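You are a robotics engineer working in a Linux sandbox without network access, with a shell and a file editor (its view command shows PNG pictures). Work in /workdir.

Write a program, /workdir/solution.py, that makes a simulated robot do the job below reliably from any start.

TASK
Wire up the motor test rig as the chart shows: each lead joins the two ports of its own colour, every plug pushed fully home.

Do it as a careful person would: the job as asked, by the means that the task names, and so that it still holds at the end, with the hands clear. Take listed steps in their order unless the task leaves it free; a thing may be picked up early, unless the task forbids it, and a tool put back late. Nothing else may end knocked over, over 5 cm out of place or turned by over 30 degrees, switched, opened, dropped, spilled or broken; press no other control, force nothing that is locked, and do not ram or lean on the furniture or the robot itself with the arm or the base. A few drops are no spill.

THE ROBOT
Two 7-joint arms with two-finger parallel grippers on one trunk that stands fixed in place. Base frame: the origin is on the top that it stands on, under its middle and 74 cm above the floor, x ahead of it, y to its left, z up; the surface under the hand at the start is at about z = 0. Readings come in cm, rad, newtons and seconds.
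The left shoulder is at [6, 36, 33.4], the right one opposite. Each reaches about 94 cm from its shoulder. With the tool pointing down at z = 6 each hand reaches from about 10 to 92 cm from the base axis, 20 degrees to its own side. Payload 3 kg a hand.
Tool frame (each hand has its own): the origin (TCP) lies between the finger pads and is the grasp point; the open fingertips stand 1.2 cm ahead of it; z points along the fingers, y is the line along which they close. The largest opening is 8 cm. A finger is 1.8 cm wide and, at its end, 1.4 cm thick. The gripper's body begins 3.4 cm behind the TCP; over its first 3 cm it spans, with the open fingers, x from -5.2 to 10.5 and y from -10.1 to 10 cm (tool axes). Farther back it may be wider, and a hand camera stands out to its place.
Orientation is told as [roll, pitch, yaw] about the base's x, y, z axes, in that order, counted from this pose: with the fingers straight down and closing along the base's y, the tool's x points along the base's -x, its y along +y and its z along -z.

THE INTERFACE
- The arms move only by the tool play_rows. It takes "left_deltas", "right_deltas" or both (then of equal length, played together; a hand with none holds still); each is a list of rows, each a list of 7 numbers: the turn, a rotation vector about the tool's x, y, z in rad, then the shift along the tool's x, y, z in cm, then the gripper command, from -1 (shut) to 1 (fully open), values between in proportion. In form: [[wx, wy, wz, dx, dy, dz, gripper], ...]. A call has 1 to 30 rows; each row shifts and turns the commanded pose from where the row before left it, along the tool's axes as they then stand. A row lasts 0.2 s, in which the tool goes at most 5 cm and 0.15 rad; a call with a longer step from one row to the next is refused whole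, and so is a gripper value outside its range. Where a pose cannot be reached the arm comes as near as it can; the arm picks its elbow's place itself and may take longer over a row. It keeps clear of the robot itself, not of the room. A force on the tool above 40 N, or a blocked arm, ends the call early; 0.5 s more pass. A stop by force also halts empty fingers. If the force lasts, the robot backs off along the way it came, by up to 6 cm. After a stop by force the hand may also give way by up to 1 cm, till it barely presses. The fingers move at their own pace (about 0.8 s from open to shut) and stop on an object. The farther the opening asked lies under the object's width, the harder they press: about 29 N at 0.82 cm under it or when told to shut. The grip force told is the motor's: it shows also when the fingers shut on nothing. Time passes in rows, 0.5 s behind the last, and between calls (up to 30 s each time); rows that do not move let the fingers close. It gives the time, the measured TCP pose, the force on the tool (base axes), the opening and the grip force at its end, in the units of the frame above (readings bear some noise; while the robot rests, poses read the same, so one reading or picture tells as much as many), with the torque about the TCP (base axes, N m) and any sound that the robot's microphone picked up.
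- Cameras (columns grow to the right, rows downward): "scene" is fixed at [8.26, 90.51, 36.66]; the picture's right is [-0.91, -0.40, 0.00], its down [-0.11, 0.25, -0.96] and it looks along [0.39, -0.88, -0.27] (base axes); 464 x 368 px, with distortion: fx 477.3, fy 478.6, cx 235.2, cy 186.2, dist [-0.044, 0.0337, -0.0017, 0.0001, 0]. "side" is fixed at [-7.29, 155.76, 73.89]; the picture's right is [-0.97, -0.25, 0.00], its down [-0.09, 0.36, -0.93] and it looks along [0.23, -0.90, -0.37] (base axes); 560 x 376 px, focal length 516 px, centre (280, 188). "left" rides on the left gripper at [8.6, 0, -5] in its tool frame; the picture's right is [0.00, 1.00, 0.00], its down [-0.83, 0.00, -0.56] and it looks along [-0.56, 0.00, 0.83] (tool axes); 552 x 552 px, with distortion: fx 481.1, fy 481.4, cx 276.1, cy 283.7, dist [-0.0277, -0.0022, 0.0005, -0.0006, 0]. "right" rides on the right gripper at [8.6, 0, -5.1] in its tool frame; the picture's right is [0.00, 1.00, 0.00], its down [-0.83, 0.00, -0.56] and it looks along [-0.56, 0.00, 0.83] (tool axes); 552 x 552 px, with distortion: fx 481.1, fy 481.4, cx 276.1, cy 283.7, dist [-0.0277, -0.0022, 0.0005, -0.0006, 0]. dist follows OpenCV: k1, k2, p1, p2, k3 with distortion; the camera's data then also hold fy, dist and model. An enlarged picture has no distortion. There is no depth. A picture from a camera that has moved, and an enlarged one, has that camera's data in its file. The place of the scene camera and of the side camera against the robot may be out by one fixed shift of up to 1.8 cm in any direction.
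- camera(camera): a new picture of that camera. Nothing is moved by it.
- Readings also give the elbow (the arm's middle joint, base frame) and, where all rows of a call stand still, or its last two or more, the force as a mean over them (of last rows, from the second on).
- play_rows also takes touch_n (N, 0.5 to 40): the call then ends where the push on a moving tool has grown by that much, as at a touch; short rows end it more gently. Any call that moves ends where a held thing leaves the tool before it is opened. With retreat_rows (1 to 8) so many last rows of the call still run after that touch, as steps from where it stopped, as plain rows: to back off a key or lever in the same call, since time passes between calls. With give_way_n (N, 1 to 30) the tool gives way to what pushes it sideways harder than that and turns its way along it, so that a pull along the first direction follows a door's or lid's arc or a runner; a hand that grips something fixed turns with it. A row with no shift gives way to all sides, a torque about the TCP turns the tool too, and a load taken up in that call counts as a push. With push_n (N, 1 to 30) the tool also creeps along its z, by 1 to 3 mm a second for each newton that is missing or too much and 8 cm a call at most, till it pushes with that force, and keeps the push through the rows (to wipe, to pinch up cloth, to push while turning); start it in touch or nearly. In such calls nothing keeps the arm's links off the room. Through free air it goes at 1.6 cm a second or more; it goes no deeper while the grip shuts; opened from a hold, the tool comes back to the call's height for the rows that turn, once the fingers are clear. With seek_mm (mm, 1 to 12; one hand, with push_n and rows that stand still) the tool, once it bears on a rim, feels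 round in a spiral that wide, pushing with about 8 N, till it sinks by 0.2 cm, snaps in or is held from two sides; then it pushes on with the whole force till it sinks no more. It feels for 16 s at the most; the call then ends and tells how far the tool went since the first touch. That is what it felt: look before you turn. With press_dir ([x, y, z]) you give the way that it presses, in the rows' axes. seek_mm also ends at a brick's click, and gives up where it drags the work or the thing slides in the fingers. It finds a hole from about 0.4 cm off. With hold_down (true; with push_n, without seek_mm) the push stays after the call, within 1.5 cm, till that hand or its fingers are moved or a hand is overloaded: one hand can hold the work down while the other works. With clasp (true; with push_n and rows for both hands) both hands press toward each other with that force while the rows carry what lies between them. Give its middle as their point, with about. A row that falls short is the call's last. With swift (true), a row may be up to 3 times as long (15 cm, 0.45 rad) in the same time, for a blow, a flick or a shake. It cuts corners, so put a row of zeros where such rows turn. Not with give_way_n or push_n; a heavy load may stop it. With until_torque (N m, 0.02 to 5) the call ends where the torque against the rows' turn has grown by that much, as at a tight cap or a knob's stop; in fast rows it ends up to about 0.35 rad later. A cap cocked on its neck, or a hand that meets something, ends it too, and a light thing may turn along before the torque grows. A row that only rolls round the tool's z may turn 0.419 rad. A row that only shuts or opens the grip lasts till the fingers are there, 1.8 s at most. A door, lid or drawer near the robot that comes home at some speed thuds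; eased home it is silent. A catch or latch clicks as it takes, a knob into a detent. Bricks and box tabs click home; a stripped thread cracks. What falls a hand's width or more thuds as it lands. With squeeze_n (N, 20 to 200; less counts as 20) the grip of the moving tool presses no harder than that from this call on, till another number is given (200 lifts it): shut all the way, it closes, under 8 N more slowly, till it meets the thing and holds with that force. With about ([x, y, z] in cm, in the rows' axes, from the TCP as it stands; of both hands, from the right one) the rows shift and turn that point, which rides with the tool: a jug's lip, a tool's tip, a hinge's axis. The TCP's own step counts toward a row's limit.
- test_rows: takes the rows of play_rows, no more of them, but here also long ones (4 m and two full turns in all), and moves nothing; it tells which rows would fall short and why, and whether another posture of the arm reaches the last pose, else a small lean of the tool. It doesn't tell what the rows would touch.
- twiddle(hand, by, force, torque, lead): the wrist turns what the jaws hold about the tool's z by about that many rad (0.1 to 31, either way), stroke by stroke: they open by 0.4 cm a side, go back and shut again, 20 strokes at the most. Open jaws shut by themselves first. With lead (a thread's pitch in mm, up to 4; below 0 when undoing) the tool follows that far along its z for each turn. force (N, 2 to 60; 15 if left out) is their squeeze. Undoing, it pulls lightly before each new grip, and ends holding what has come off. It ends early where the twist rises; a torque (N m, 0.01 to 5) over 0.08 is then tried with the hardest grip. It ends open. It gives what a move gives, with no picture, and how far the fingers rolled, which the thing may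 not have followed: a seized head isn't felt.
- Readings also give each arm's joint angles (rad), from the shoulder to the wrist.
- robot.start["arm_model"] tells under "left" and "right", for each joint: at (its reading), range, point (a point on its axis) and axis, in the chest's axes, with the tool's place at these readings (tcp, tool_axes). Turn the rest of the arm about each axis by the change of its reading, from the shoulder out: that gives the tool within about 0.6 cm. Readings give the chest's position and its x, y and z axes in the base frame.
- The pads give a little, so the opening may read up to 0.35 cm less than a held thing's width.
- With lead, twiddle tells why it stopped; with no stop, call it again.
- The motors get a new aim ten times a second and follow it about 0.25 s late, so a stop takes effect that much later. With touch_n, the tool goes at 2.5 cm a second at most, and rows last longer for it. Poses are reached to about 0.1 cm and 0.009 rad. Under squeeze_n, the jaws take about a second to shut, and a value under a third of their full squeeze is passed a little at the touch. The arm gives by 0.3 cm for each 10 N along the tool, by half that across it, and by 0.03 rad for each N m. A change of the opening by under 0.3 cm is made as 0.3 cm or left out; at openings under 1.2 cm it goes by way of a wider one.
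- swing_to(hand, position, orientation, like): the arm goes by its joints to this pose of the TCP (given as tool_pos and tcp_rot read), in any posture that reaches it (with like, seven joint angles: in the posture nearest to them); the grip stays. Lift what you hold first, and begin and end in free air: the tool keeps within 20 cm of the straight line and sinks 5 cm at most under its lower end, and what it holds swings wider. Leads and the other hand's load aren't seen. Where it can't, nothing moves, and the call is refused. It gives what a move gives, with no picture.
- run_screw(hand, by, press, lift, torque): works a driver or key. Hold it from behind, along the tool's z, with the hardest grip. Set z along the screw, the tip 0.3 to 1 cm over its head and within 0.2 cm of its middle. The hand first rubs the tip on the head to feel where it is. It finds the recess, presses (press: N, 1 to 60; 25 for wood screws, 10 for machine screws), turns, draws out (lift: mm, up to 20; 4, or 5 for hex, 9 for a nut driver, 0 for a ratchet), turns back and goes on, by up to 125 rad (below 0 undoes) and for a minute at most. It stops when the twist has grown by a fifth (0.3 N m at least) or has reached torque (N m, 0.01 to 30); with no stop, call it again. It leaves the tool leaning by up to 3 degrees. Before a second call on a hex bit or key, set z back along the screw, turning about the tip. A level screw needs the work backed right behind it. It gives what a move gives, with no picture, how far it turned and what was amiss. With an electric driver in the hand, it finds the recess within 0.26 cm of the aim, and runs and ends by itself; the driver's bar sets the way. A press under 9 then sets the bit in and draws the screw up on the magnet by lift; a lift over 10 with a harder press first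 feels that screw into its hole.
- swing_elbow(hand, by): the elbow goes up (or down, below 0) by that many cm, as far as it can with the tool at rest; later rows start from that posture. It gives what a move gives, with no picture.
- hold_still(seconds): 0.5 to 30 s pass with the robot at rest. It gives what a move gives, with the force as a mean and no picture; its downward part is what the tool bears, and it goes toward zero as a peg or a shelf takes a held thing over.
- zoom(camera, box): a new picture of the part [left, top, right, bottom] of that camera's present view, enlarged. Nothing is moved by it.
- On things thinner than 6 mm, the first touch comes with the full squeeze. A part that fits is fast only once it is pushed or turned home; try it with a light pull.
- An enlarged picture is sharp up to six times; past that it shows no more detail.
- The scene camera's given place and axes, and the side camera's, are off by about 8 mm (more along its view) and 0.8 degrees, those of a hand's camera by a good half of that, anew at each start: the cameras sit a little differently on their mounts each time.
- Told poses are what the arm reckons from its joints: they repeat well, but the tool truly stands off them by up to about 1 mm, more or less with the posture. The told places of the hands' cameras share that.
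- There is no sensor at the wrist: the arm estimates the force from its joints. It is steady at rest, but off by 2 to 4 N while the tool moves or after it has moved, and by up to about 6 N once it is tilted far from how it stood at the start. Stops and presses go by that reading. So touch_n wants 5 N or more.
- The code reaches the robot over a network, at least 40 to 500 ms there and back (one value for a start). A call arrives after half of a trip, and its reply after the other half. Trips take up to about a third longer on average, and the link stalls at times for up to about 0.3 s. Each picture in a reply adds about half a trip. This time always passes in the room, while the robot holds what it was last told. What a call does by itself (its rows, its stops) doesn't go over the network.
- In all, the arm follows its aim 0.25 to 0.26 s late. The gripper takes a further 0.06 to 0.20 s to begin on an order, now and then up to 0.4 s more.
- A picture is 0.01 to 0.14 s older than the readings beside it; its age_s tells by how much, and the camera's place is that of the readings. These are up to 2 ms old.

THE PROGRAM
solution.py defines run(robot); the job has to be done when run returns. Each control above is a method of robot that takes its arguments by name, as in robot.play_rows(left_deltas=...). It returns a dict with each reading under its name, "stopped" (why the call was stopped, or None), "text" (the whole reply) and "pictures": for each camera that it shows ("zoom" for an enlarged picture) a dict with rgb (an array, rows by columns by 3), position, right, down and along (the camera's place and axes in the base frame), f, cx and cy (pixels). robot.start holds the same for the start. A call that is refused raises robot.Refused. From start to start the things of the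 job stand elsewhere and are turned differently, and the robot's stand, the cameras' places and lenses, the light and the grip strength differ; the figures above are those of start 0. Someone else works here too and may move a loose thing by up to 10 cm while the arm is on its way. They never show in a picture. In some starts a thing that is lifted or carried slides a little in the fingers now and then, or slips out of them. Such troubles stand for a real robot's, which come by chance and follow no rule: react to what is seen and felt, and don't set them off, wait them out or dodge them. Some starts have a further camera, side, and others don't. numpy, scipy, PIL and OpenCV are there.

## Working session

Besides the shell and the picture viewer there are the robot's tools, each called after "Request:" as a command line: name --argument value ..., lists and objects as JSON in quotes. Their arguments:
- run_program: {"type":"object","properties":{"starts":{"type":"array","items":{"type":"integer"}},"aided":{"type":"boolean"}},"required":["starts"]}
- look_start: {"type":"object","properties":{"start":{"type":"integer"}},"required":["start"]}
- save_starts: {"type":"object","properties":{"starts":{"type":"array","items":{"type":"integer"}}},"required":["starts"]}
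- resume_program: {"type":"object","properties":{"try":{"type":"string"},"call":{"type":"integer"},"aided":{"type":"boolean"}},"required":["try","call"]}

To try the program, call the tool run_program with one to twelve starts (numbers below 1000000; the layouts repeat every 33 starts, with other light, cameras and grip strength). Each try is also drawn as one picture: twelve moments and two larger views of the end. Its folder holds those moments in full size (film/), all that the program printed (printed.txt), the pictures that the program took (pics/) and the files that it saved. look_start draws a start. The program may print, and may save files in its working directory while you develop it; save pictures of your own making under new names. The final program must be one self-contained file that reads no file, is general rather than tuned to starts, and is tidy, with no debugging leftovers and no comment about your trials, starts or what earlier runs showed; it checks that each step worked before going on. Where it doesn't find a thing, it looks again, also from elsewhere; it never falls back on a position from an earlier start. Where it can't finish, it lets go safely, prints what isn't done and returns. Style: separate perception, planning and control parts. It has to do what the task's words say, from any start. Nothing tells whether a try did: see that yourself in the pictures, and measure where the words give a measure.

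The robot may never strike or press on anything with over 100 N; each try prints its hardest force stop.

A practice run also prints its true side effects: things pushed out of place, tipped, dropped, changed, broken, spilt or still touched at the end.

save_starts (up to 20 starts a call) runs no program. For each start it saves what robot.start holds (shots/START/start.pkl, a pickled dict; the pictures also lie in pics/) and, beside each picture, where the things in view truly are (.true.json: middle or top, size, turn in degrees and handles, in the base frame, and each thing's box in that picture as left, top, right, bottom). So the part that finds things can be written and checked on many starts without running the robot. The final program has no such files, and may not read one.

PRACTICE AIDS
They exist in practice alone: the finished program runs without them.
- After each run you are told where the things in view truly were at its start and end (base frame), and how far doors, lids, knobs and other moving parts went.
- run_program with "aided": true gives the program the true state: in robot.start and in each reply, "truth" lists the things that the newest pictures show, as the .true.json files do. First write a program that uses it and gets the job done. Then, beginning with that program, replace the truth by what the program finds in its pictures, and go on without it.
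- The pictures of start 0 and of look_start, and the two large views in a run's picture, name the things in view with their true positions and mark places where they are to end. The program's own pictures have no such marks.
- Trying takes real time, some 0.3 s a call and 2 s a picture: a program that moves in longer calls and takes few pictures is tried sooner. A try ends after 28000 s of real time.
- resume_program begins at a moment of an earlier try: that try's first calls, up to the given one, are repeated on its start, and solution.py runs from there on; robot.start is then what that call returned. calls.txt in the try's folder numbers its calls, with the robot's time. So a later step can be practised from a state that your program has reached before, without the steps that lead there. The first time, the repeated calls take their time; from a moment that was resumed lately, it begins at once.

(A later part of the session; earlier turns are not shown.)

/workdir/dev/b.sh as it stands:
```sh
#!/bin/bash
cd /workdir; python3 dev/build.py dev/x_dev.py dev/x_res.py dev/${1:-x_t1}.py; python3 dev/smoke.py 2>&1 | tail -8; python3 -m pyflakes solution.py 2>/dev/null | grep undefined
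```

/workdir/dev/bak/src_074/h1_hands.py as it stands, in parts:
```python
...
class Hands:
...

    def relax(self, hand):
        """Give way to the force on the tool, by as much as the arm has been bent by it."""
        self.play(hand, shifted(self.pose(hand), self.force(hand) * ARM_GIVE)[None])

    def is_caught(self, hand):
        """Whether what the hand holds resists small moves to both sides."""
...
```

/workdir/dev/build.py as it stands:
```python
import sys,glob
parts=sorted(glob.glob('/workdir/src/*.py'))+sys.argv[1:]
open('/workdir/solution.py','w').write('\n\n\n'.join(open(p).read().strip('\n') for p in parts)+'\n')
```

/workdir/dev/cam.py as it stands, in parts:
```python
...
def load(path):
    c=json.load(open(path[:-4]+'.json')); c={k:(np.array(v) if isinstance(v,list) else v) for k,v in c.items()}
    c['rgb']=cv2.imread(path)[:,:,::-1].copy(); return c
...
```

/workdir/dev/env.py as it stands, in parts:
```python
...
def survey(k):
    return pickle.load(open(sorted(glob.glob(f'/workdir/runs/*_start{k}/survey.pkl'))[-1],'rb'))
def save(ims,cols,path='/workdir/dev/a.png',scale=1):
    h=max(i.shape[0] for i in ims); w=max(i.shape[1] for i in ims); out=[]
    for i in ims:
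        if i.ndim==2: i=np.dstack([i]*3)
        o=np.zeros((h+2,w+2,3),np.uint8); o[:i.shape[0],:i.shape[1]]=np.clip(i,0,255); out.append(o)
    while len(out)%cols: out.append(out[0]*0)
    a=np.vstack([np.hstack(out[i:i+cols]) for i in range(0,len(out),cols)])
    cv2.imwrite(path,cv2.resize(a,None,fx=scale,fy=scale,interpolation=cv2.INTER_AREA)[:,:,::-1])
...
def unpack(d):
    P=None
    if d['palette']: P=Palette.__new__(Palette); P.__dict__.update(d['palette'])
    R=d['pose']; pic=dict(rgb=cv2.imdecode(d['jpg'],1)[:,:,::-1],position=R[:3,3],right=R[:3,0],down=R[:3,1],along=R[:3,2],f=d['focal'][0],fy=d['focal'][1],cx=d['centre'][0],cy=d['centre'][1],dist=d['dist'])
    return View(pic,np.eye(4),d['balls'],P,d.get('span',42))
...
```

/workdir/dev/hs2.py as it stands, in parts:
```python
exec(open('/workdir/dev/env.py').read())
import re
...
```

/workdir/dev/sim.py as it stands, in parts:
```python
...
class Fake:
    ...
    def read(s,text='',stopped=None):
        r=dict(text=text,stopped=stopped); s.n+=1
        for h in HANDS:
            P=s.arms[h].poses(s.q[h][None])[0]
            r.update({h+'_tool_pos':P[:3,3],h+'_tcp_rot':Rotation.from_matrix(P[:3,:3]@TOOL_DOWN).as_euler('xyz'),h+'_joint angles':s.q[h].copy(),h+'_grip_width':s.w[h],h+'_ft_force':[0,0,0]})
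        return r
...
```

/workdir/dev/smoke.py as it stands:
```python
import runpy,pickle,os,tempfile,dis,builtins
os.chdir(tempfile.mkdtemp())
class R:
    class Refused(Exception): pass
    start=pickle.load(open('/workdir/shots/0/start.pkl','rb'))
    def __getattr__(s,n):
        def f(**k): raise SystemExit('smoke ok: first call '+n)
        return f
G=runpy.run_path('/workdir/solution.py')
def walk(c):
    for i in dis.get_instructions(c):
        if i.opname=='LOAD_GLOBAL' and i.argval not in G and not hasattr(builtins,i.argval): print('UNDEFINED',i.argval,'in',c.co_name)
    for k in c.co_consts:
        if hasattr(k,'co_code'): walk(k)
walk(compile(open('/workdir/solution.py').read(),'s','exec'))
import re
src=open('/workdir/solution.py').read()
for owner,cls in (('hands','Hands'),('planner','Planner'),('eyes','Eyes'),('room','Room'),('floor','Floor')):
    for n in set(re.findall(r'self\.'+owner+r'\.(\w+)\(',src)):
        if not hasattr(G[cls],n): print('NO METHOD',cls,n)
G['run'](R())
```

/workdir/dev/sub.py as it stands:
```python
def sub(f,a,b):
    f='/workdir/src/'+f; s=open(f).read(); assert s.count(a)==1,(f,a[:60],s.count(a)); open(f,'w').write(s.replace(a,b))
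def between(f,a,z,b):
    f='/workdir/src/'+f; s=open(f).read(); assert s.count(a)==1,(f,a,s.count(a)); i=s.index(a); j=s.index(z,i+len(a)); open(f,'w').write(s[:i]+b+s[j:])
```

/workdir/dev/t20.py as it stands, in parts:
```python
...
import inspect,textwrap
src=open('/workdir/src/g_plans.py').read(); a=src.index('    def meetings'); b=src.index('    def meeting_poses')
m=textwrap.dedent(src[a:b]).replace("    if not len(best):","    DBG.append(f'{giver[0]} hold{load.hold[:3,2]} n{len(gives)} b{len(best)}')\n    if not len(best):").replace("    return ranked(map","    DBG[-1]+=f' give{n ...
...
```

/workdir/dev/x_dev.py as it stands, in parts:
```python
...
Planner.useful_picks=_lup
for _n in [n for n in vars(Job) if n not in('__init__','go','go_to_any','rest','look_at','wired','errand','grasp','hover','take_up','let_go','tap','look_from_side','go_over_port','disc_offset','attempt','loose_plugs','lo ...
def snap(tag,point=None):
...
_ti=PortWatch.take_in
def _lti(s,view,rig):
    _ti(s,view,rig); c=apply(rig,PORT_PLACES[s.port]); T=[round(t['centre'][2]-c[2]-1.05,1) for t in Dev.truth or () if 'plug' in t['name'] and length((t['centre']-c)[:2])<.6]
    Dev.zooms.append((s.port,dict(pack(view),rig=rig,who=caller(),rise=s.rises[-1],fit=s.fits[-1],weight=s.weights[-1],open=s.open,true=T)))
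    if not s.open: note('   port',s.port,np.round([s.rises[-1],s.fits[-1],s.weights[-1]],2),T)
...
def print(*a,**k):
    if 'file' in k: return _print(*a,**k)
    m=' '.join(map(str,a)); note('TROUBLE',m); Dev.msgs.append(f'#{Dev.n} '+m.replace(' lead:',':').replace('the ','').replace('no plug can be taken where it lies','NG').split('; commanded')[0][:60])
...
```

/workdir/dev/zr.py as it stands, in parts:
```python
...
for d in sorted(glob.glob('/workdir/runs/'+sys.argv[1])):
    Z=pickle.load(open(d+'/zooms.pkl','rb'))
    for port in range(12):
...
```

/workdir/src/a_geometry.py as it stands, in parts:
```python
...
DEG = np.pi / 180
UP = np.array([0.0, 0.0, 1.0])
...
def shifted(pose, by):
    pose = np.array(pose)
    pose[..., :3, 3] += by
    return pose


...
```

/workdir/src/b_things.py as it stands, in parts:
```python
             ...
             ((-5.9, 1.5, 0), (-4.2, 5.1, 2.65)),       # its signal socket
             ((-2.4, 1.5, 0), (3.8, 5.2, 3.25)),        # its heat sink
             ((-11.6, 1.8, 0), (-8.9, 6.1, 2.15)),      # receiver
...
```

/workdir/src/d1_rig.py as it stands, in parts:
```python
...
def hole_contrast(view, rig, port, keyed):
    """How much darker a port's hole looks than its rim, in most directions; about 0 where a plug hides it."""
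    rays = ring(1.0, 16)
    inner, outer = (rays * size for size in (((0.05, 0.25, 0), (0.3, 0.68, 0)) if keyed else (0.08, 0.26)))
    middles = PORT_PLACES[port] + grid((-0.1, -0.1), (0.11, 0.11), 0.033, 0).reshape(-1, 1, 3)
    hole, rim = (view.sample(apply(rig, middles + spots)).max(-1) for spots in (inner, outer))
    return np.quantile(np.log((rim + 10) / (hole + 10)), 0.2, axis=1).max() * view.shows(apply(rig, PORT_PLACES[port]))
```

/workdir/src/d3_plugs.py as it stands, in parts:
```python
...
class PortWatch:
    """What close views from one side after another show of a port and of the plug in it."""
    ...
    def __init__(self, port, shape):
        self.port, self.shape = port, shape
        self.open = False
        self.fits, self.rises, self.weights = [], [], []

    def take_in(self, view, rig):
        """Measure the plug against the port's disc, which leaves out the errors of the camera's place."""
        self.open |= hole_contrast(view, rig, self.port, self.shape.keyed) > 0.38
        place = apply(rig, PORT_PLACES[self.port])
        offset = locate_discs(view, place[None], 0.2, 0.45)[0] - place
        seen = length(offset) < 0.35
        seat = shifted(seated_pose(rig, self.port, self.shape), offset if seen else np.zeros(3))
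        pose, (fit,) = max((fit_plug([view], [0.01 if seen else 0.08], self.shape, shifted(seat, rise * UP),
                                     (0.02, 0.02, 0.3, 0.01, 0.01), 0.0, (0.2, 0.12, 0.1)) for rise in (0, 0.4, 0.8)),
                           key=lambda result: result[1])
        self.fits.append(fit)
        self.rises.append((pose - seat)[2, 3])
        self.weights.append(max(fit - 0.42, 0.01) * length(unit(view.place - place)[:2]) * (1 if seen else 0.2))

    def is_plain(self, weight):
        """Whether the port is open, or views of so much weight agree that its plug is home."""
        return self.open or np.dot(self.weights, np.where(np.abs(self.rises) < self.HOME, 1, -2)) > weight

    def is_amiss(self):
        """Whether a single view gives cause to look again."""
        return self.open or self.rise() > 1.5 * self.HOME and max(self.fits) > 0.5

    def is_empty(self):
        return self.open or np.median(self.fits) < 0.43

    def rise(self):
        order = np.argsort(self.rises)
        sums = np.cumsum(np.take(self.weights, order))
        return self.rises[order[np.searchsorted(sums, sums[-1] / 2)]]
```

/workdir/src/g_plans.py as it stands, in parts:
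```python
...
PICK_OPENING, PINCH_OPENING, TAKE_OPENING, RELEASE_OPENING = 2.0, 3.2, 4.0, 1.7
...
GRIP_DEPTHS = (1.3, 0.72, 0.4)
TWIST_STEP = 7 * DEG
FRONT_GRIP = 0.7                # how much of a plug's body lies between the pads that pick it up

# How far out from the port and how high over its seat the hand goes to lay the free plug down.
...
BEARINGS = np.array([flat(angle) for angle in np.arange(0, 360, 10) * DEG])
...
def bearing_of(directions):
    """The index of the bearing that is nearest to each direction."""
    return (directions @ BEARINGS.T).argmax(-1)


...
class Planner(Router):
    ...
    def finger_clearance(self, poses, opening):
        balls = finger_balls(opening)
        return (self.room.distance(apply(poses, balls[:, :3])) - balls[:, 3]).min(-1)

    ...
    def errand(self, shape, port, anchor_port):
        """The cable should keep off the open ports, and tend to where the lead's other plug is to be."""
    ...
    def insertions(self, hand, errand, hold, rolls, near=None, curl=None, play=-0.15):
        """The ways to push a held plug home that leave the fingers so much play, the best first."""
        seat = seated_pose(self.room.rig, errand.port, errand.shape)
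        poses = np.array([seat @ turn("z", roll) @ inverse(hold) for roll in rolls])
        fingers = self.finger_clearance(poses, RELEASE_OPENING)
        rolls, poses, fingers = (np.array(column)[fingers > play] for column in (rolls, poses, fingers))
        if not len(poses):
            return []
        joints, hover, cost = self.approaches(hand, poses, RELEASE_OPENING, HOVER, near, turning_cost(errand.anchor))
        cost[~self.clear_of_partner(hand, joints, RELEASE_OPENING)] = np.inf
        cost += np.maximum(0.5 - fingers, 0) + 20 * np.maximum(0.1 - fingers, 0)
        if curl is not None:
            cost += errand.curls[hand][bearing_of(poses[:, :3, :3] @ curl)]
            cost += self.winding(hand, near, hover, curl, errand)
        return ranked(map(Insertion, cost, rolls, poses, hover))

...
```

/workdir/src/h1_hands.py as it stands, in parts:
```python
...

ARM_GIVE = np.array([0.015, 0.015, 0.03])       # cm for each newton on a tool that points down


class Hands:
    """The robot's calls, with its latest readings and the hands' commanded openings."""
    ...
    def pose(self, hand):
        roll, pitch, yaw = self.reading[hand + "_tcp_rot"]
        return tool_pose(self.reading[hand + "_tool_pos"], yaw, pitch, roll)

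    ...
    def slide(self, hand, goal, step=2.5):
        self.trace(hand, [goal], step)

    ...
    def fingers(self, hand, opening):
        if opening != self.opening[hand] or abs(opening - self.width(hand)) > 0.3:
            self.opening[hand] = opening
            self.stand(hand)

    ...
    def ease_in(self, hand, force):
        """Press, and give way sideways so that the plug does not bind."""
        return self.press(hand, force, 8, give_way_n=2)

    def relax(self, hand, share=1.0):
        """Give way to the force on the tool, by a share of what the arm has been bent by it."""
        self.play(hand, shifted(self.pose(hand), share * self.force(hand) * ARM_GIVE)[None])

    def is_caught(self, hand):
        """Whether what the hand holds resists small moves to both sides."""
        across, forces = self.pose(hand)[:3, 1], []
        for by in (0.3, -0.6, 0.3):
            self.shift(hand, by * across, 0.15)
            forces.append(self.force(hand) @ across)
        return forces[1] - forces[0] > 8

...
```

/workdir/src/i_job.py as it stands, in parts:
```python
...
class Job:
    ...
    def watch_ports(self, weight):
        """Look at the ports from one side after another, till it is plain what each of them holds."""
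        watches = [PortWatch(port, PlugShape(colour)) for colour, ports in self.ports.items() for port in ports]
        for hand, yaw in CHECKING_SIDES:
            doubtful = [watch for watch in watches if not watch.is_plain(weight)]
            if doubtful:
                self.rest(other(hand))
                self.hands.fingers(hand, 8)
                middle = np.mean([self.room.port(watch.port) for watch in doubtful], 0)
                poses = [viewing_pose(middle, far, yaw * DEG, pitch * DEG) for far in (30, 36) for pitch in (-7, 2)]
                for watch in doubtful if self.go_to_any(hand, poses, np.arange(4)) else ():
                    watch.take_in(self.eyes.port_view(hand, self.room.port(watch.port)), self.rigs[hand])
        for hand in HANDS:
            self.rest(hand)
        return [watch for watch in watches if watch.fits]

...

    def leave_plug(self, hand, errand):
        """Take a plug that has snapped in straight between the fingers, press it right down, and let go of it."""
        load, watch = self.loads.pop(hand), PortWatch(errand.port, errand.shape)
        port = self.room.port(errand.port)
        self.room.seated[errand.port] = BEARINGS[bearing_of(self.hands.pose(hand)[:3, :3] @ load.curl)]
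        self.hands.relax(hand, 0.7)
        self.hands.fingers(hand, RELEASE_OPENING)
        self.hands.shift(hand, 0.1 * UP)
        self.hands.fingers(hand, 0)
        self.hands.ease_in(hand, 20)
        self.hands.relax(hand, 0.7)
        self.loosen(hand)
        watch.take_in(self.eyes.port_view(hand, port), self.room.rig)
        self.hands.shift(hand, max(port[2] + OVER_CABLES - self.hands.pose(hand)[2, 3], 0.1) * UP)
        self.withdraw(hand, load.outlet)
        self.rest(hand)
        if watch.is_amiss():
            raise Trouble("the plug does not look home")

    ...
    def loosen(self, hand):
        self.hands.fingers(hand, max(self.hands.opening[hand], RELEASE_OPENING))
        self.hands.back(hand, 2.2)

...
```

```bash
cd /workdir && grep -E "^>|TROUBLE|  port (6|11|4) " runs/078_start82/log.txt | sed -n '/connect black>11/,$p' | grep -vE "choose_pick|pick_up|measure_hold|plug_in|set_down|recover|watch_ports|twist|push_pin|lay_down" | sed 's/ cpu.*//; s/np.float64//g' | head -90 | cut -c1-90
```

```text
> connect black>11
> hand_over left black>11
> leave_plug right black>11
   port 11 [-0.04  0.71  0.22] [(-0.0)]
> connect black>6
> hand_over left black>6
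> leave_plug right black>6
   port 6 [0.29 0.68 0.04] [(0.2)]
TROUBLE black lead: the plug does not look home
> check_ports
   port 4 [-0.01  0.76  0.21] [(0.0)]
   port 11 [0.02 0.57 0.04] [(-0.0)]
   port 6 [0.01 0.68 0.15] [(0.2)]
   port 11 [0.03 0.62 0.1 ] [(-0.0)]
> check_ports .
   port 4 [-0.02  0.76  0.21] [(0.0)]
   port 11 [0.04 0.6  0.05] [(-0.0)]
   port 6 [0.02 0.68 0.15] [(0.2)]
   port 4 [0.11 0.75 0.05] [(0.0)]
   port 11 [-0.02  0.69  0.12] [(-0.0)]
   port 6 [0.24 0.72 0.17] [(0.2)]
   port 4 [0.55 0.57 0.1 ] [(0.0)]
   port 11 [-0.08  0.68  0.17] [(-0.0)]
   port 6 [0.22 0.76 0.24] [(0.2)]
   port 4 [-0.02  0.79  0.22] [(0.0)]
   port 6 [0.24 0.69 0.19] [(0.2)]
   port 4 [0.77 0.71 0.17] [(0.0)]
   port 6 [0.38 0.66 0.03] [(0.2)]
   port 4 [0.37 0.69 0.17] [(0.0)]
   port 6 [0.34 0.61 0.13] [(0.2)]
TROUBLE yellow lead: a plug stands 0.11 cm high
> seat_again yellow 4 .
> grasp_standing yellow>4 .
> leave_plug left yellow>4
   port 4 [0.81 0.54 0.08] [(0.0)]
TROUBLE yellow lead: the plug does not look home
TROUBLE black lead: a plug stands 0.24 cm high
> seat_again black 6 .
> grasp_standing black>6 .
> leave_plug right black>6
   port 6 [0.3  0.69 0.19] [(0.2)]
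TROUBLE black lead: the plug does not look home
> wire_leads
> check_ports .
   port 4 [-0.02  0.75  0.2 ] [(0.0)]
   port 11 [0.05 0.55 0.04] [(-0.0)]
   port 6 [0.06 0.65 0.13] [(0.2)]
   port 4 [0.1  0.74 0.04] [(0.0)]
   port 11 [-0.03  0.68  0.12] [(-0.0)]
   port 6 [0.19 0.73 0.17] [(0.2)]
   port 4 [0.47 0.54 0.08] [(0.0)]
   port 11 [-0.08  0.69  0.17] [(-0.0)]
   port 6 [0.23 0.75 0.24] [(0.2)]
   port 4 [-0.01  0.72  0.18] [(0.0)]
   port 6 [0.25 0.76 0.24] [(0.2)]
TROUBLE black lead: a plug is out of its port again
> wire_leads
> connect black>6
> rearrange black>6 .
> unplug black>11
> grasp_standing black>11
> leave_plug right black>11
   port 11 [0.38 0.69 0.2 ] [(-0.0)]
TROUBLE black lead: the plug does not look home
> check_ports
   port 4 [-0.02  0.76  0.21] [(0.0)]
   port 11 [0.68 0.6  0.05] [(-0.0)]
   port 11 [0.05 0.71 0.15] [(-0.0)]
   port 11 [0.08 0.58 0.08] [(-0.0)]
TROUBLE red lead: a plug is out of its port again
> connect red>10
> rearrange red>10 .
> unplug red>7
> grasp_standing red>7
> leave_plug right red>7
TROUBLE red lead: no loose plug was found
> check_ports
   port 4 [-0.02  0.76  0.21] [(0.0)]
   port 11 [0.7  0.61 0.05] [(-0.0)]
   port 11 [0.05 0.71 0.15] [(-0.0)]
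   port 11 [-0.04  0.55  0.07] [(-0.0)]
> connect red>10
> hand_over right red>10
> leave_plug left red>10
> connect black>6
> hand_over left black>6
> leave_plug right black>6
   port 6 [0.01 0.74 0.22] [(0.0)]
> check_ports .
   port 4 [-0.02  0.75  0.2 ] [(0.0)]
```

```bash
cd /workdir && cat > dev/zo.py <<'E'
exec(open('/workdir/dev/env.py').read())
ims=[]
for d in sorted(glob.glob('/workdir/runs/'+sys.argv[1])):
    try: Z=pickle.load(open(d+'/zooms.pkl','rb'))
    except Exception: continue
    for port,z in Z:
        bad=z['open'] and z['true'] and z['true'][0]<.6 if sys.argv[2]=='open' else z['who']=='leave_plug' and z['rise']>.15 and z['fit']>.5
        if bad:
            v=unpack(z); print(d[-11:],z['n'],port,z['true'],round(hole_contrast(v,z['rig'],port,port in(8,9)),2),round(z['fit'],2))
            im=cv2.imdecode(z['jpg'],1)[:,:,::-1].copy(); im=cv2.resize(im,(420,420),interpolation=cv2.INTER_AREA); im=np.clip(im*1.4,0,255).astype(np.uint8)
            cv2.putText(im,f"{d[-2:]} #{z['n']} p{port} r{z['rise']:.2f} f{z['fit']:.2f} t{z['true']}".replace('np.float64',''),(5,20),0,.6,(255,255,255),2); ims.append(im)
if ims: save(ims[:15],5,scale=.7)
E
python3 dev/zo.py '07[4-8]*' open
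```

```text
Traceback (most recent call last):
  File "/workdir/dev/zo.py", line 7, in <module>
    bad=z['open'] and z['true'] and z['true'][0]<.6 if sys.argv[2]=='open' else z['who']=='leave_plug' and z['rise']>.15 and z['fit']>.5
        ~^^^^^^^^
KeyError: 'open'
```

View /workdir/dev/a.png

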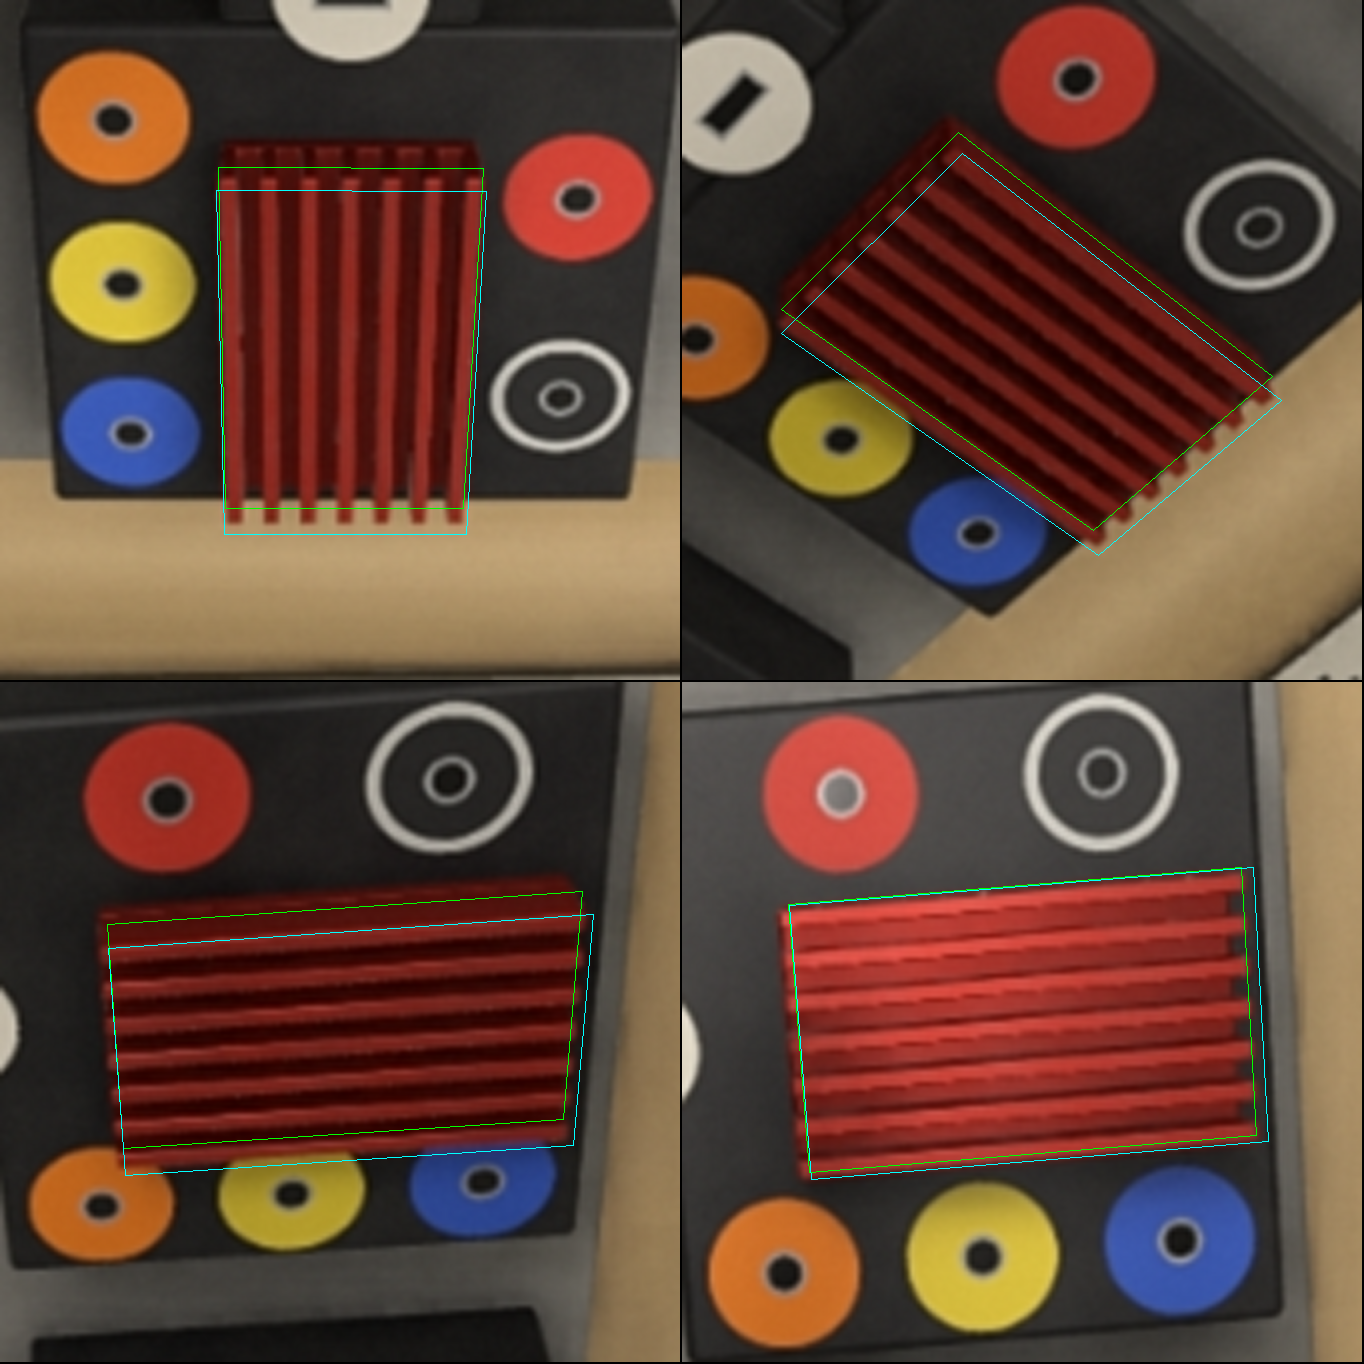

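```bash
cd /workdir && python3 dev/zo.py '07[6-8]*' open 2>&1 | sed 's/np.float64//g' | head -30
```

```text
078_start82 1062 6 [(0.2)] 0.38 0.71
078_start82 1137 10 [(0.1)] 1.04 0.62
078_start84 2440 2 [(0.0)] 0.42 0.74
078_start85 1309 6 [(0.0)] 0.5 0.48
```

View /workdir/dev/a.png

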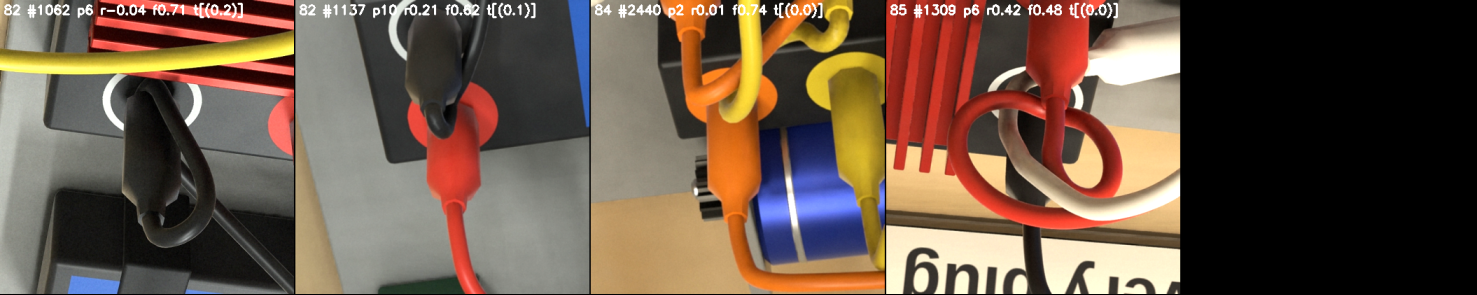

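```bash
cd /workdir && cat > dev/zv.py <<'E'
exec(open('/workdir/dev/env.py').read())
R=[]
for d in sorted(glob.glob('/workdir/runs/07[6-8]*')):
    try: Z=pickle.load(open(d+'/zooms.pkl','rb'))
    except Exception: continue
    for port,z in Z:
        if z['who']=='leave_plug' or 'open' not in z: continue
        pal=z['palette']; z['palette']=None; v=unpack(z)
        R.append((d[-11:],z['n'],port,hole_contrast(v,z['rig'],port,port in(8,9)),z['fit'],z['rise'],z['weight'],z['true'][0] if z['true'] else np.nan))
pickle.dump(R,open('/workdir/dev/zv.pkl','wb'))
E
time python3 dev/zv.py; python3 - <<'E'
import pickle,numpy as np
R=pickle.load(open('/workdir/dev/zv.pkl','rb')); A=np.array([r[2:] for r in R],float)
cb=[-9,.1,.2,.3,.38,.5,.7,9]; fb=[0,.3,.35,.4,.45,.5,.55,.6,.65,.7,1]
for name,m in (('in',(A[:,5]<.7)&~np.isin(A[:,0],(8,9))),('empty',~(A[:,5]<1.5)&~np.isin(A[:,0],(8,9))),('white',np.isin(A[:,0],(8,9)))):
    print(name,m.sum(),'cols fit',fb); H=np.histogram2d(A[m,1],A[m,2],[cb,fb])[0].astype(int)
    for c,h in zip(cb,H): print(f'{c:5}',' '.join(f'{x:4d}' for x in h))
E
```

```text
in 3363 cols fit [0, 0.3, 0.35, 0.4, 0.45, 0.5, 0.55, 0.6, 0.65, 0.7, 1]
   -9    0    0    3   17   54  150  297  625  726 1270
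  0.1    0    0    0    2    4   14   35   54   60   31
  0.2    0    0    0    0    2    3    1    2    2    4
  0.3    0    0    0    0    0    1    0    2    0    1
 0.38    0    0    0    0    0    0    0    0    0    1
  0.5    0    0    0    0    1    0    0    0    0    0
  0.7    0    0    0    0    0    0    0    1    0    0
empty 846 cols fit [0, 0.3, 0.35, 0.4, 0.45, 0.5, 0.55, 0.6, 0.65, 0.7, 1]
   -9    8    2    7    7    3    0    0    0    0    0
  0.1    3    1    1    3    0    2    0    0    0    0
  0.2    2    2    5    4    0    1    0    0    0    0
  0.3    6    2    5    3    0    0    0    0    0    0
 0.38   16   18   17   18    2    1    0    0    0    0
  0.5   76    8   20   26    0    0    0    0    0    0
  0.7  373  101   80   21    2    0    0    0    0    0
white 810 cols fit [0, 0.3, 0.35, 0.4, 0.45, 0.5, 0.55, 0.6, 0.65, 0.7, 1]
   -9   15    5    7   10    8   28   52   63  105  333
  0.1    0    0    1    0    2    1    2    2    1    9
  0.2    1    0    0    0    0    0    1    0    0    0
  0.3    0    0    0    0    0    0    1    0    0    0
 0.38    0    0    0    0    0    0    0    0    0    0
  0.5    0    0    0    0    0    0    0    0    0    0
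  0.7  151   10    2    0    0    0    0    0    0    0
real	0m50.093s
user	0m48.320s
sys	0m3.239s
```

```bash
cd /workdir && python3 - <<'E'
import pickle,numpy as np,collections,re
R=pickle.load(open('/workdir/dev/zv.pkl','rb'))
import glob
starts={}
for d in glob.glob('/workdir/runs/07[6-8]*'):
    n=0; S=[]
    for l in open(d+'/log.txt'):
        m=re.match(r'\s+#(\d+)',l)
        if m: n=int(m[1])
        if l.startswith('> watch_ports'): S.append(n)
    starts[d[-11:]]=S
G=collections.defaultdict(list)
for run,n,port,c,f,r,w,t in R: G[run,int(np.searchsorted(starts[run],n)),port].append((c,f,r,w,t))
st=collections.Counter()
for k,v in G.items():
    c,f,r,w,t=np.array(v,float).T
    ev=np.cumsum(np.clip(10*(f-.48),-1.5,1.5)-2*(c>.38))
    if k[2] not in(8,9):
        inn=np.nanmin(np.r_[t,9])<.7; emp=np.nanmin(np.r_[t,9])>1.5
        if inn and (ev[-1]<0 or ev.min()<-2.4) or emp and ev[-1]>=0: print('state wrong',k,np.round(c,2),np.round(f,2),t)
        if emp: st['empty plain' if ev.min()<-2.4 else 'empty needs more']+=1
    if not np.nanmin(np.r_[t,9])<.7: continue
    t=np.nanmedian(t); o=np.argsort(r); s=np.cumsum(w[o]); med=r[o[np.searchsorted(s,s[-1]/2)]]
    K=np.exp(-((r[:,None]-r)/.08)**2)*w; i=K.sum(1).argmax(); mode=K[i]@r/K[i].sum()
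    st[round(t,1)+0.,'med',med>.1]+=1; st[round(t,1)+0.,'mode',mode>.1]+=1
    if (med>.1)!=(mode>.1) or t>.15 and mode<.1 or t<.05 and mode>.1: print(k,t,round(med,2),round(mode,2),np.round(r,2),np.round(w,2))
for k in sorted(st,key=str): print(k,st[k])
E
```

```text
('076_start60', 4, np.int64(9)) 0.2 -0.02 -0.03 [-0.09 -0.02 -0.02] [0.11 0.06 0.15]
('076_start61', 3, np.int64(8)) 0.3 -0.05 -0.04 [ 0.07  0.15  0.   -0.05 -0.05] [0.   0.17 0.11 0.21 0.08]
('076_start61', 5, np.int64(11)) 0.2 0.08 0.07 [0.46 0.14 0.29 0.26 0.08 0.03] [0.04 0.06 0.18 0.15 0.24 0.21]
('076_start61', 6, np.int64(8)) 0.3 0.12 0.09 [0.12 0.07 0.09 0.31 0.36 0.31] [0.12 0.17 0.09 0.01 0.12 0.02]
('076_start61', 7, np.int64(8)) 0.2 0.01 0.0 [ 0.16 -0.02  0.01  0.01] [0.13 0.18 0.26 0.19]
('076_start61', 10, np.int64(8)) 0.2 0.05 0.05 [0.05] [0.17]
('076_start61', 12, np.int64(8)) 0.2 -0.0 0.02 [ 0.05 -0.  ] [0.17 0.18]
('076_start61', 13, np.int64(8)) 0.2 0.04 0.04 [ 0.11 -0.05  0.01  0.04  0.05] [0.18 0.11 0.25 0.16 0.11]
('076_start67', 2, np.int64(8)) 0.2 0.02 0.01 [ 0.04 -0.04  0.02] [0.08 0.11 0.27]
('076_start67', 16, np.int64(8)) 0.2 0.01 0.01 [0.01] [0.11]
('077_start76', 7, np.int64(8)) 0.2 0.0 0.01 [ 0.08  0.   -0.01] [0.18 0.06 0.2 ]
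('077_start77', 5, np.int64(9)) 0.2 0.08 0.08 [0.08] [0.14]
('077_start77', 5, np.int64(8)) 0.2 0.09 0.09 [0.09] [0.15]
('077_start77', 6, np.int64(9)) 0.2 0.08 0.08 [0.08] [0.14]
('077_start77', 6, np.int64(8)) 0.2 0.09 0.09 [0.09] [0.15]
('077_start77', 7, np.int64(8)) 0.2 -0.01 0.0 [ 0.09 -0.01] [0.15 0.17]
('077_start79', 2, np.int64(8)) 0.2 -0.03 -0.02 [ 0.05 -0.03] [0.13 0.23]
('078_start82', 3, np.int64(6)) 0.2 0.01 0.01 [0.01] [0.15]
('078_start82', 4, np.int64(4)) 0.0 0.11 -0.02 [-0.02  0.11  0.55 -0.02  0.77  0.37] [0.21 0.05 0.1  0.22 0.17 0.17]
('078_start83', 1, np.int64(8)) 0.2 -0.02 -0.01 [ 0.03 -0.02] [0.15 0.28]
('078_start84', 6, np.int64(9)) 0.2 -0.06 -0.06 [-0.06] [0.12]
('078_start84', 7, np.int64(9)) 0.2 -0.06 -0.06 [-0.06] [0.1]
('078_start84', 8, np.int64(9)) 0.2 0.04 0.04 [-0.03  0.04] [0.04 0.19]
('078_start84', 12, np.int64(9)) 0.2 0.02 0.01 [ 0.15  0.02 -0.07] [0.1  0.18 0.17]
('078_start84', 13, np.int64(9)) 0.2 0.07 0.07 [0.07] [0.11]
('078_start84', 18, np.int64(9)) 0.2 0.0 0.0 [0.] [0.11]
('078_start84', 20, np.int64(9)) 0.2 0.03 0.03 [0.03] [0.11]
('078_start84', 21, np.int64(9)) 0.2 0.03 0.03 [0.03] [0.1]
('078_start84', 22, np.int64(9)) 0.2 0.0 0.01 [0.02 0.  ] [0.11 0.26]
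('078_start85', 8, np.int64(6)) 0.0 0.22 0.22 [ 0.22 -0.08  0.42] [0.14 0.08 0.01]
('078_start85', 10, np.int64(6)) 0.1 0.16 -0.04 [ 0.54  0.2   0.19 -0.03 -0.04  0.16] [0.11 0.13 0.02 0.2  0.18 0.17]
('078_start85', 11, np.int64(6)) 0.0 -0.04 0.39 [-0.06  0.36  0.43 -0.04  0.38 -0.15] [0.11 0.14 0.16 0.13 0.11 0.18]
('078_start90', 1, np.int64(8)) 0.2 0.05 0.05 [0.05] [0.18]
(np.float64(0.0), 'med', np.False_) 1585
(np.float64(0.0), 'med', np.True_) 2
(np.float64(0.0), 'mode', np.False_) 1585
(np.float64(0.0), 'mode', np.True_) 2
(np.float64(0.1), 'med', np.False_) 156
(np.float64(0.1), 'med', np.True_) 7
(np.float64(0.1), 'mode', np.False_) 157
(np.float64(0.1), 'mode', np.True_) 6
(np.float64(0.2), 'med', np.False_) 27
(np.float64(0.2), 'med', np.True_) 4
(np.float64(0.2), 'mode', np.False_) 27
(np.float64(0.2), 'mode', np.True_) 4
(np.float64(0.3), 'med', np.False_) 1
(np.float64(0.3), 'med', np.True_) 6
(np.float64(0.3), 'mode', np.False_) 2
(np.float64(0.3), 'mode', np.True_) 5
empty needs more 2
empty plain 707
```

```bash
cd /workdir && cat > /tmp/e2.py <<'E'
exec(open('/workdir/dev/sub.py').read())
sub('b_things.py','(3.8, 5.2, 3.25)),        # its heat sink','(3.8, 5.2, 3.8)),         # its heat sink')
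sub('h1_hands.py','''ARM_GIVE = np.array([0.015, 0.015, 0.03])       # cm for each newton on a tool that points down


''','')
between('h1_hands.py','    def relax(self, hand, share=1.0):','    def is_caught(','''    def relax(self, hand):
        """Take most of a push off, so that the bent arm does not spring forward when the fingers open."""
        self.ease_in(hand, 5)

''')
sub('h1_hands.py','forces[1] - forces[0] > 8','forces[1] - forces[0] > 9')
between('i_job.py','    def leave_plug(self, hand, errand):','        self.loosen(hand)\n        watch','''    def leave_plug(self, hand, errand):
        """Press a plug that has snapped in right down, and let go of it."""
        load, watch = self.loads.pop(hand), PortWatch(errand.port, errand.shape)
        port = self.room.port(errand.port)
        self.room.seated.pop(errand.port, None)
        cramped = self.planner.finger_clearance(self.hands.pose(hand), 1.1) < 0.3
        self.room.seated[errand.port] = BEARINGS[bearing_of(self.hands.pose(hand)[:3, :3] @ load.curl)]
        if cramped:     # the fingertips may have come down on the rig
            self.hands.relax(hand)
            self.regrip(hand, shifted(self.hands.pose(hand), 0.35 * UP))
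        self.hands.ease_in(hand, 20)
        self.hands.relax(hand)
''')
sub('i_job.py','''        self.hands.fingers(hand, RELEASE_OPENING)
        self.hands.slide(hand, shifted(home, rise * UP), 0.3)
        self.hands.fingers(hand, 0)
        return True
''','''        self.regrip(hand, shifted(home, rise * UP))
        return True

    def regrip(self, hand, pose):
        self.hands.fingers(hand, RELEASE_OPENING)
        self.hands.slide(hand, pose, 0.3)
        self.hands.fingers(hand, 0)
''')
sub('g_plans.py','''        cost += np.maximum(0.5 - fingers, 0) + 20 * np.maximum(0.1 - fingers, 0)
''','''        pushed = self.finger_clearance(shifted(poses, -SLIDING * UP), 1.1)
        cost += np.maximum(0.5 - fingers, 0) + 20 * np.maximum(0.1 - fingers, 0) + 10 * np.maximum(-pushed, 0)
''')
sub('g_plans.py','''TWIST_STEP = 7 * DEG
''','''TWIST_STEP = 7 * DEG
SLIDING = 0.5                   # how far a plug may slide in the fingers as it is pushed home
''')
sub('d3_plugs.py','''        self.open = False
''','''        self.signs = 0.0        # over 0 for a plug in the port, under 0 for an open hole
''')
sub('d3_plugs.py','''        self.open |= hole_contrast(view, rig, self.port, self.shape.keyed) > 0.38
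''','')
sub('d3_plugs.py','''        self.fits.append(fit)
''','''        self.signs += np.clip(10 * (fit - 0.48), -1.5, 1.5)
        self.signs -= 2 * (hole_contrast(view, rig, self.port, self.shape.keyed) > 0.38)
''')
sub('d3_plugs.py','self.fits, self.rises, self.weights = [], [], []','self.rises, self.weights = [], []')
between('d3_plugs.py','    def is_plain(self, weight):','    def rise(self):','''    def is_plain(self, weight):
        """Whether the port is open, or views of so much weight agree that its plug is home."""
        return self.signs < -2.4 or np.dot(self.weights, np.where(np.abs(self.rises) < self.HOME, 1, -2)) > weight

    def is_empty(self):
        return self.signs < 0

    def is_amiss(self):
        """Whether a single view gives cause to look again."""
        return self.is_empty() or self.rise() > 1.5 * self.HOME

''')
sub('i_job.py','if watch.fits]','if watch.rises]')
s=open('/workdir/dev/x_dev.py').read()
s=s.replace("    _ti(s,view,rig); c=","    before=s.signs; _ti(s,view,rig); s.fits=[round(s.signs-before,1)]; s.open=s.signs<-2.4; c=").replace("'push_home','draw_out'","'push_home','draw_out'")
open('/workdir/dev/x_dev.py','w').write(s)
E
python3 /tmp/e2.py; grep -n "def shifted" -A6 src/a_geometry.py; sed -n '/def leave_plug/,/def seat_again/p' src/i_job.py; grep -n "relax\|\.open\b\|\.fits" src/*.py dev/sim.py
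```

```text
74:def shifted(pose, by):
75-    pose = np.array(pose)
76-    pose[..., :3, 3] += by
77-    return pose
78-
79-
80-def tilted(pose, spin):
    def leave_plug(self, hand, errand):
        """Press a plug that has snapped in right down, and let go of it."""
        load, watch = self.loads.pop(hand), PortWatch(errand.port, errand.shape)
        port = self.room.port(errand.port)
        self.room.seated.pop(errand.port, None)
        cramped = self.planner.finger_clearance(self.hands.pose(hand), 1.1) < 0.3
        self.room.seated[errand.port] = BEARINGS[bearing_of(self.hands.pose(hand)[:3, :3] @ load.curl)]
        if cramped:     # the fingertips may have come down on the rig
            self.hands.relax(hand)
            self.regrip(hand, shifted(self.hands.pose(hand), 0.35 * UP))
        self.hands.ease_in(hand, 20)
        self.hands.relax(hand)
        self.loosen(hand)
        watch.take_in(self.eyes.port_view(hand, port), self.room.rig)
        self.hands.shift(hand, max(port[2] + OVER_CABLES - self.hands.pose(hand)[2, 3], 0.1) * UP)
        self.withdraw(hand, load.outlet)
        self.rest(hand)
        if watch.is_amiss():
            raise Trouble("the plug does not look home")

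    def seat_again(self, shape, port, rise):
src/h1_hands.py:87:    def relax(self, hand):
src/i_job.py:442:            self.hands.relax(hand)
src/i_job.py:445:        self.hands.relax(hand)
src/i_job.py:505:            self.hands.relax(hand)
src/i_job.py:525:        self.hands.relax(hand)
src/i_job.py:545:            self.hands.relax(hand)
```

```bash
cd /workdir && bash dev/b.sh x_t1 2>&1 | tail -5 && wc -l src/*.py && cat dev/sims.sh
```

```text
smoke ok: first call play_rows
   120 src/a_geometry.py
    63 src/b_things.py
    77 src/c_vision.py
   113 src/d1_rig.py
   127 src/d2_colours.py
   293 src/d3_plugs.py
   128 src/e_arm.py
   196 src/f_room.py
   576 src/g_plans.py
   126 src/h1_hands.py
    39 src/h2_eyes.py
   652 src/i_job.py
  2510 total
#!/bin/bash
cd /workdir; export OMP_NUM_THREADS=1 OPENBLAS_NUM_THREADS=1
printf '%s\n' "$@" | xargs -P2 -n1 python3 dev/sim.py 2>&1 | sed -e 's/there is no way to the/NW/g; s/arm found no way back/NB/g; s/   set down/ sd/g; s/hand did not get there/NT/g; s/the //g' | cut -c1-420 | sort -n
```

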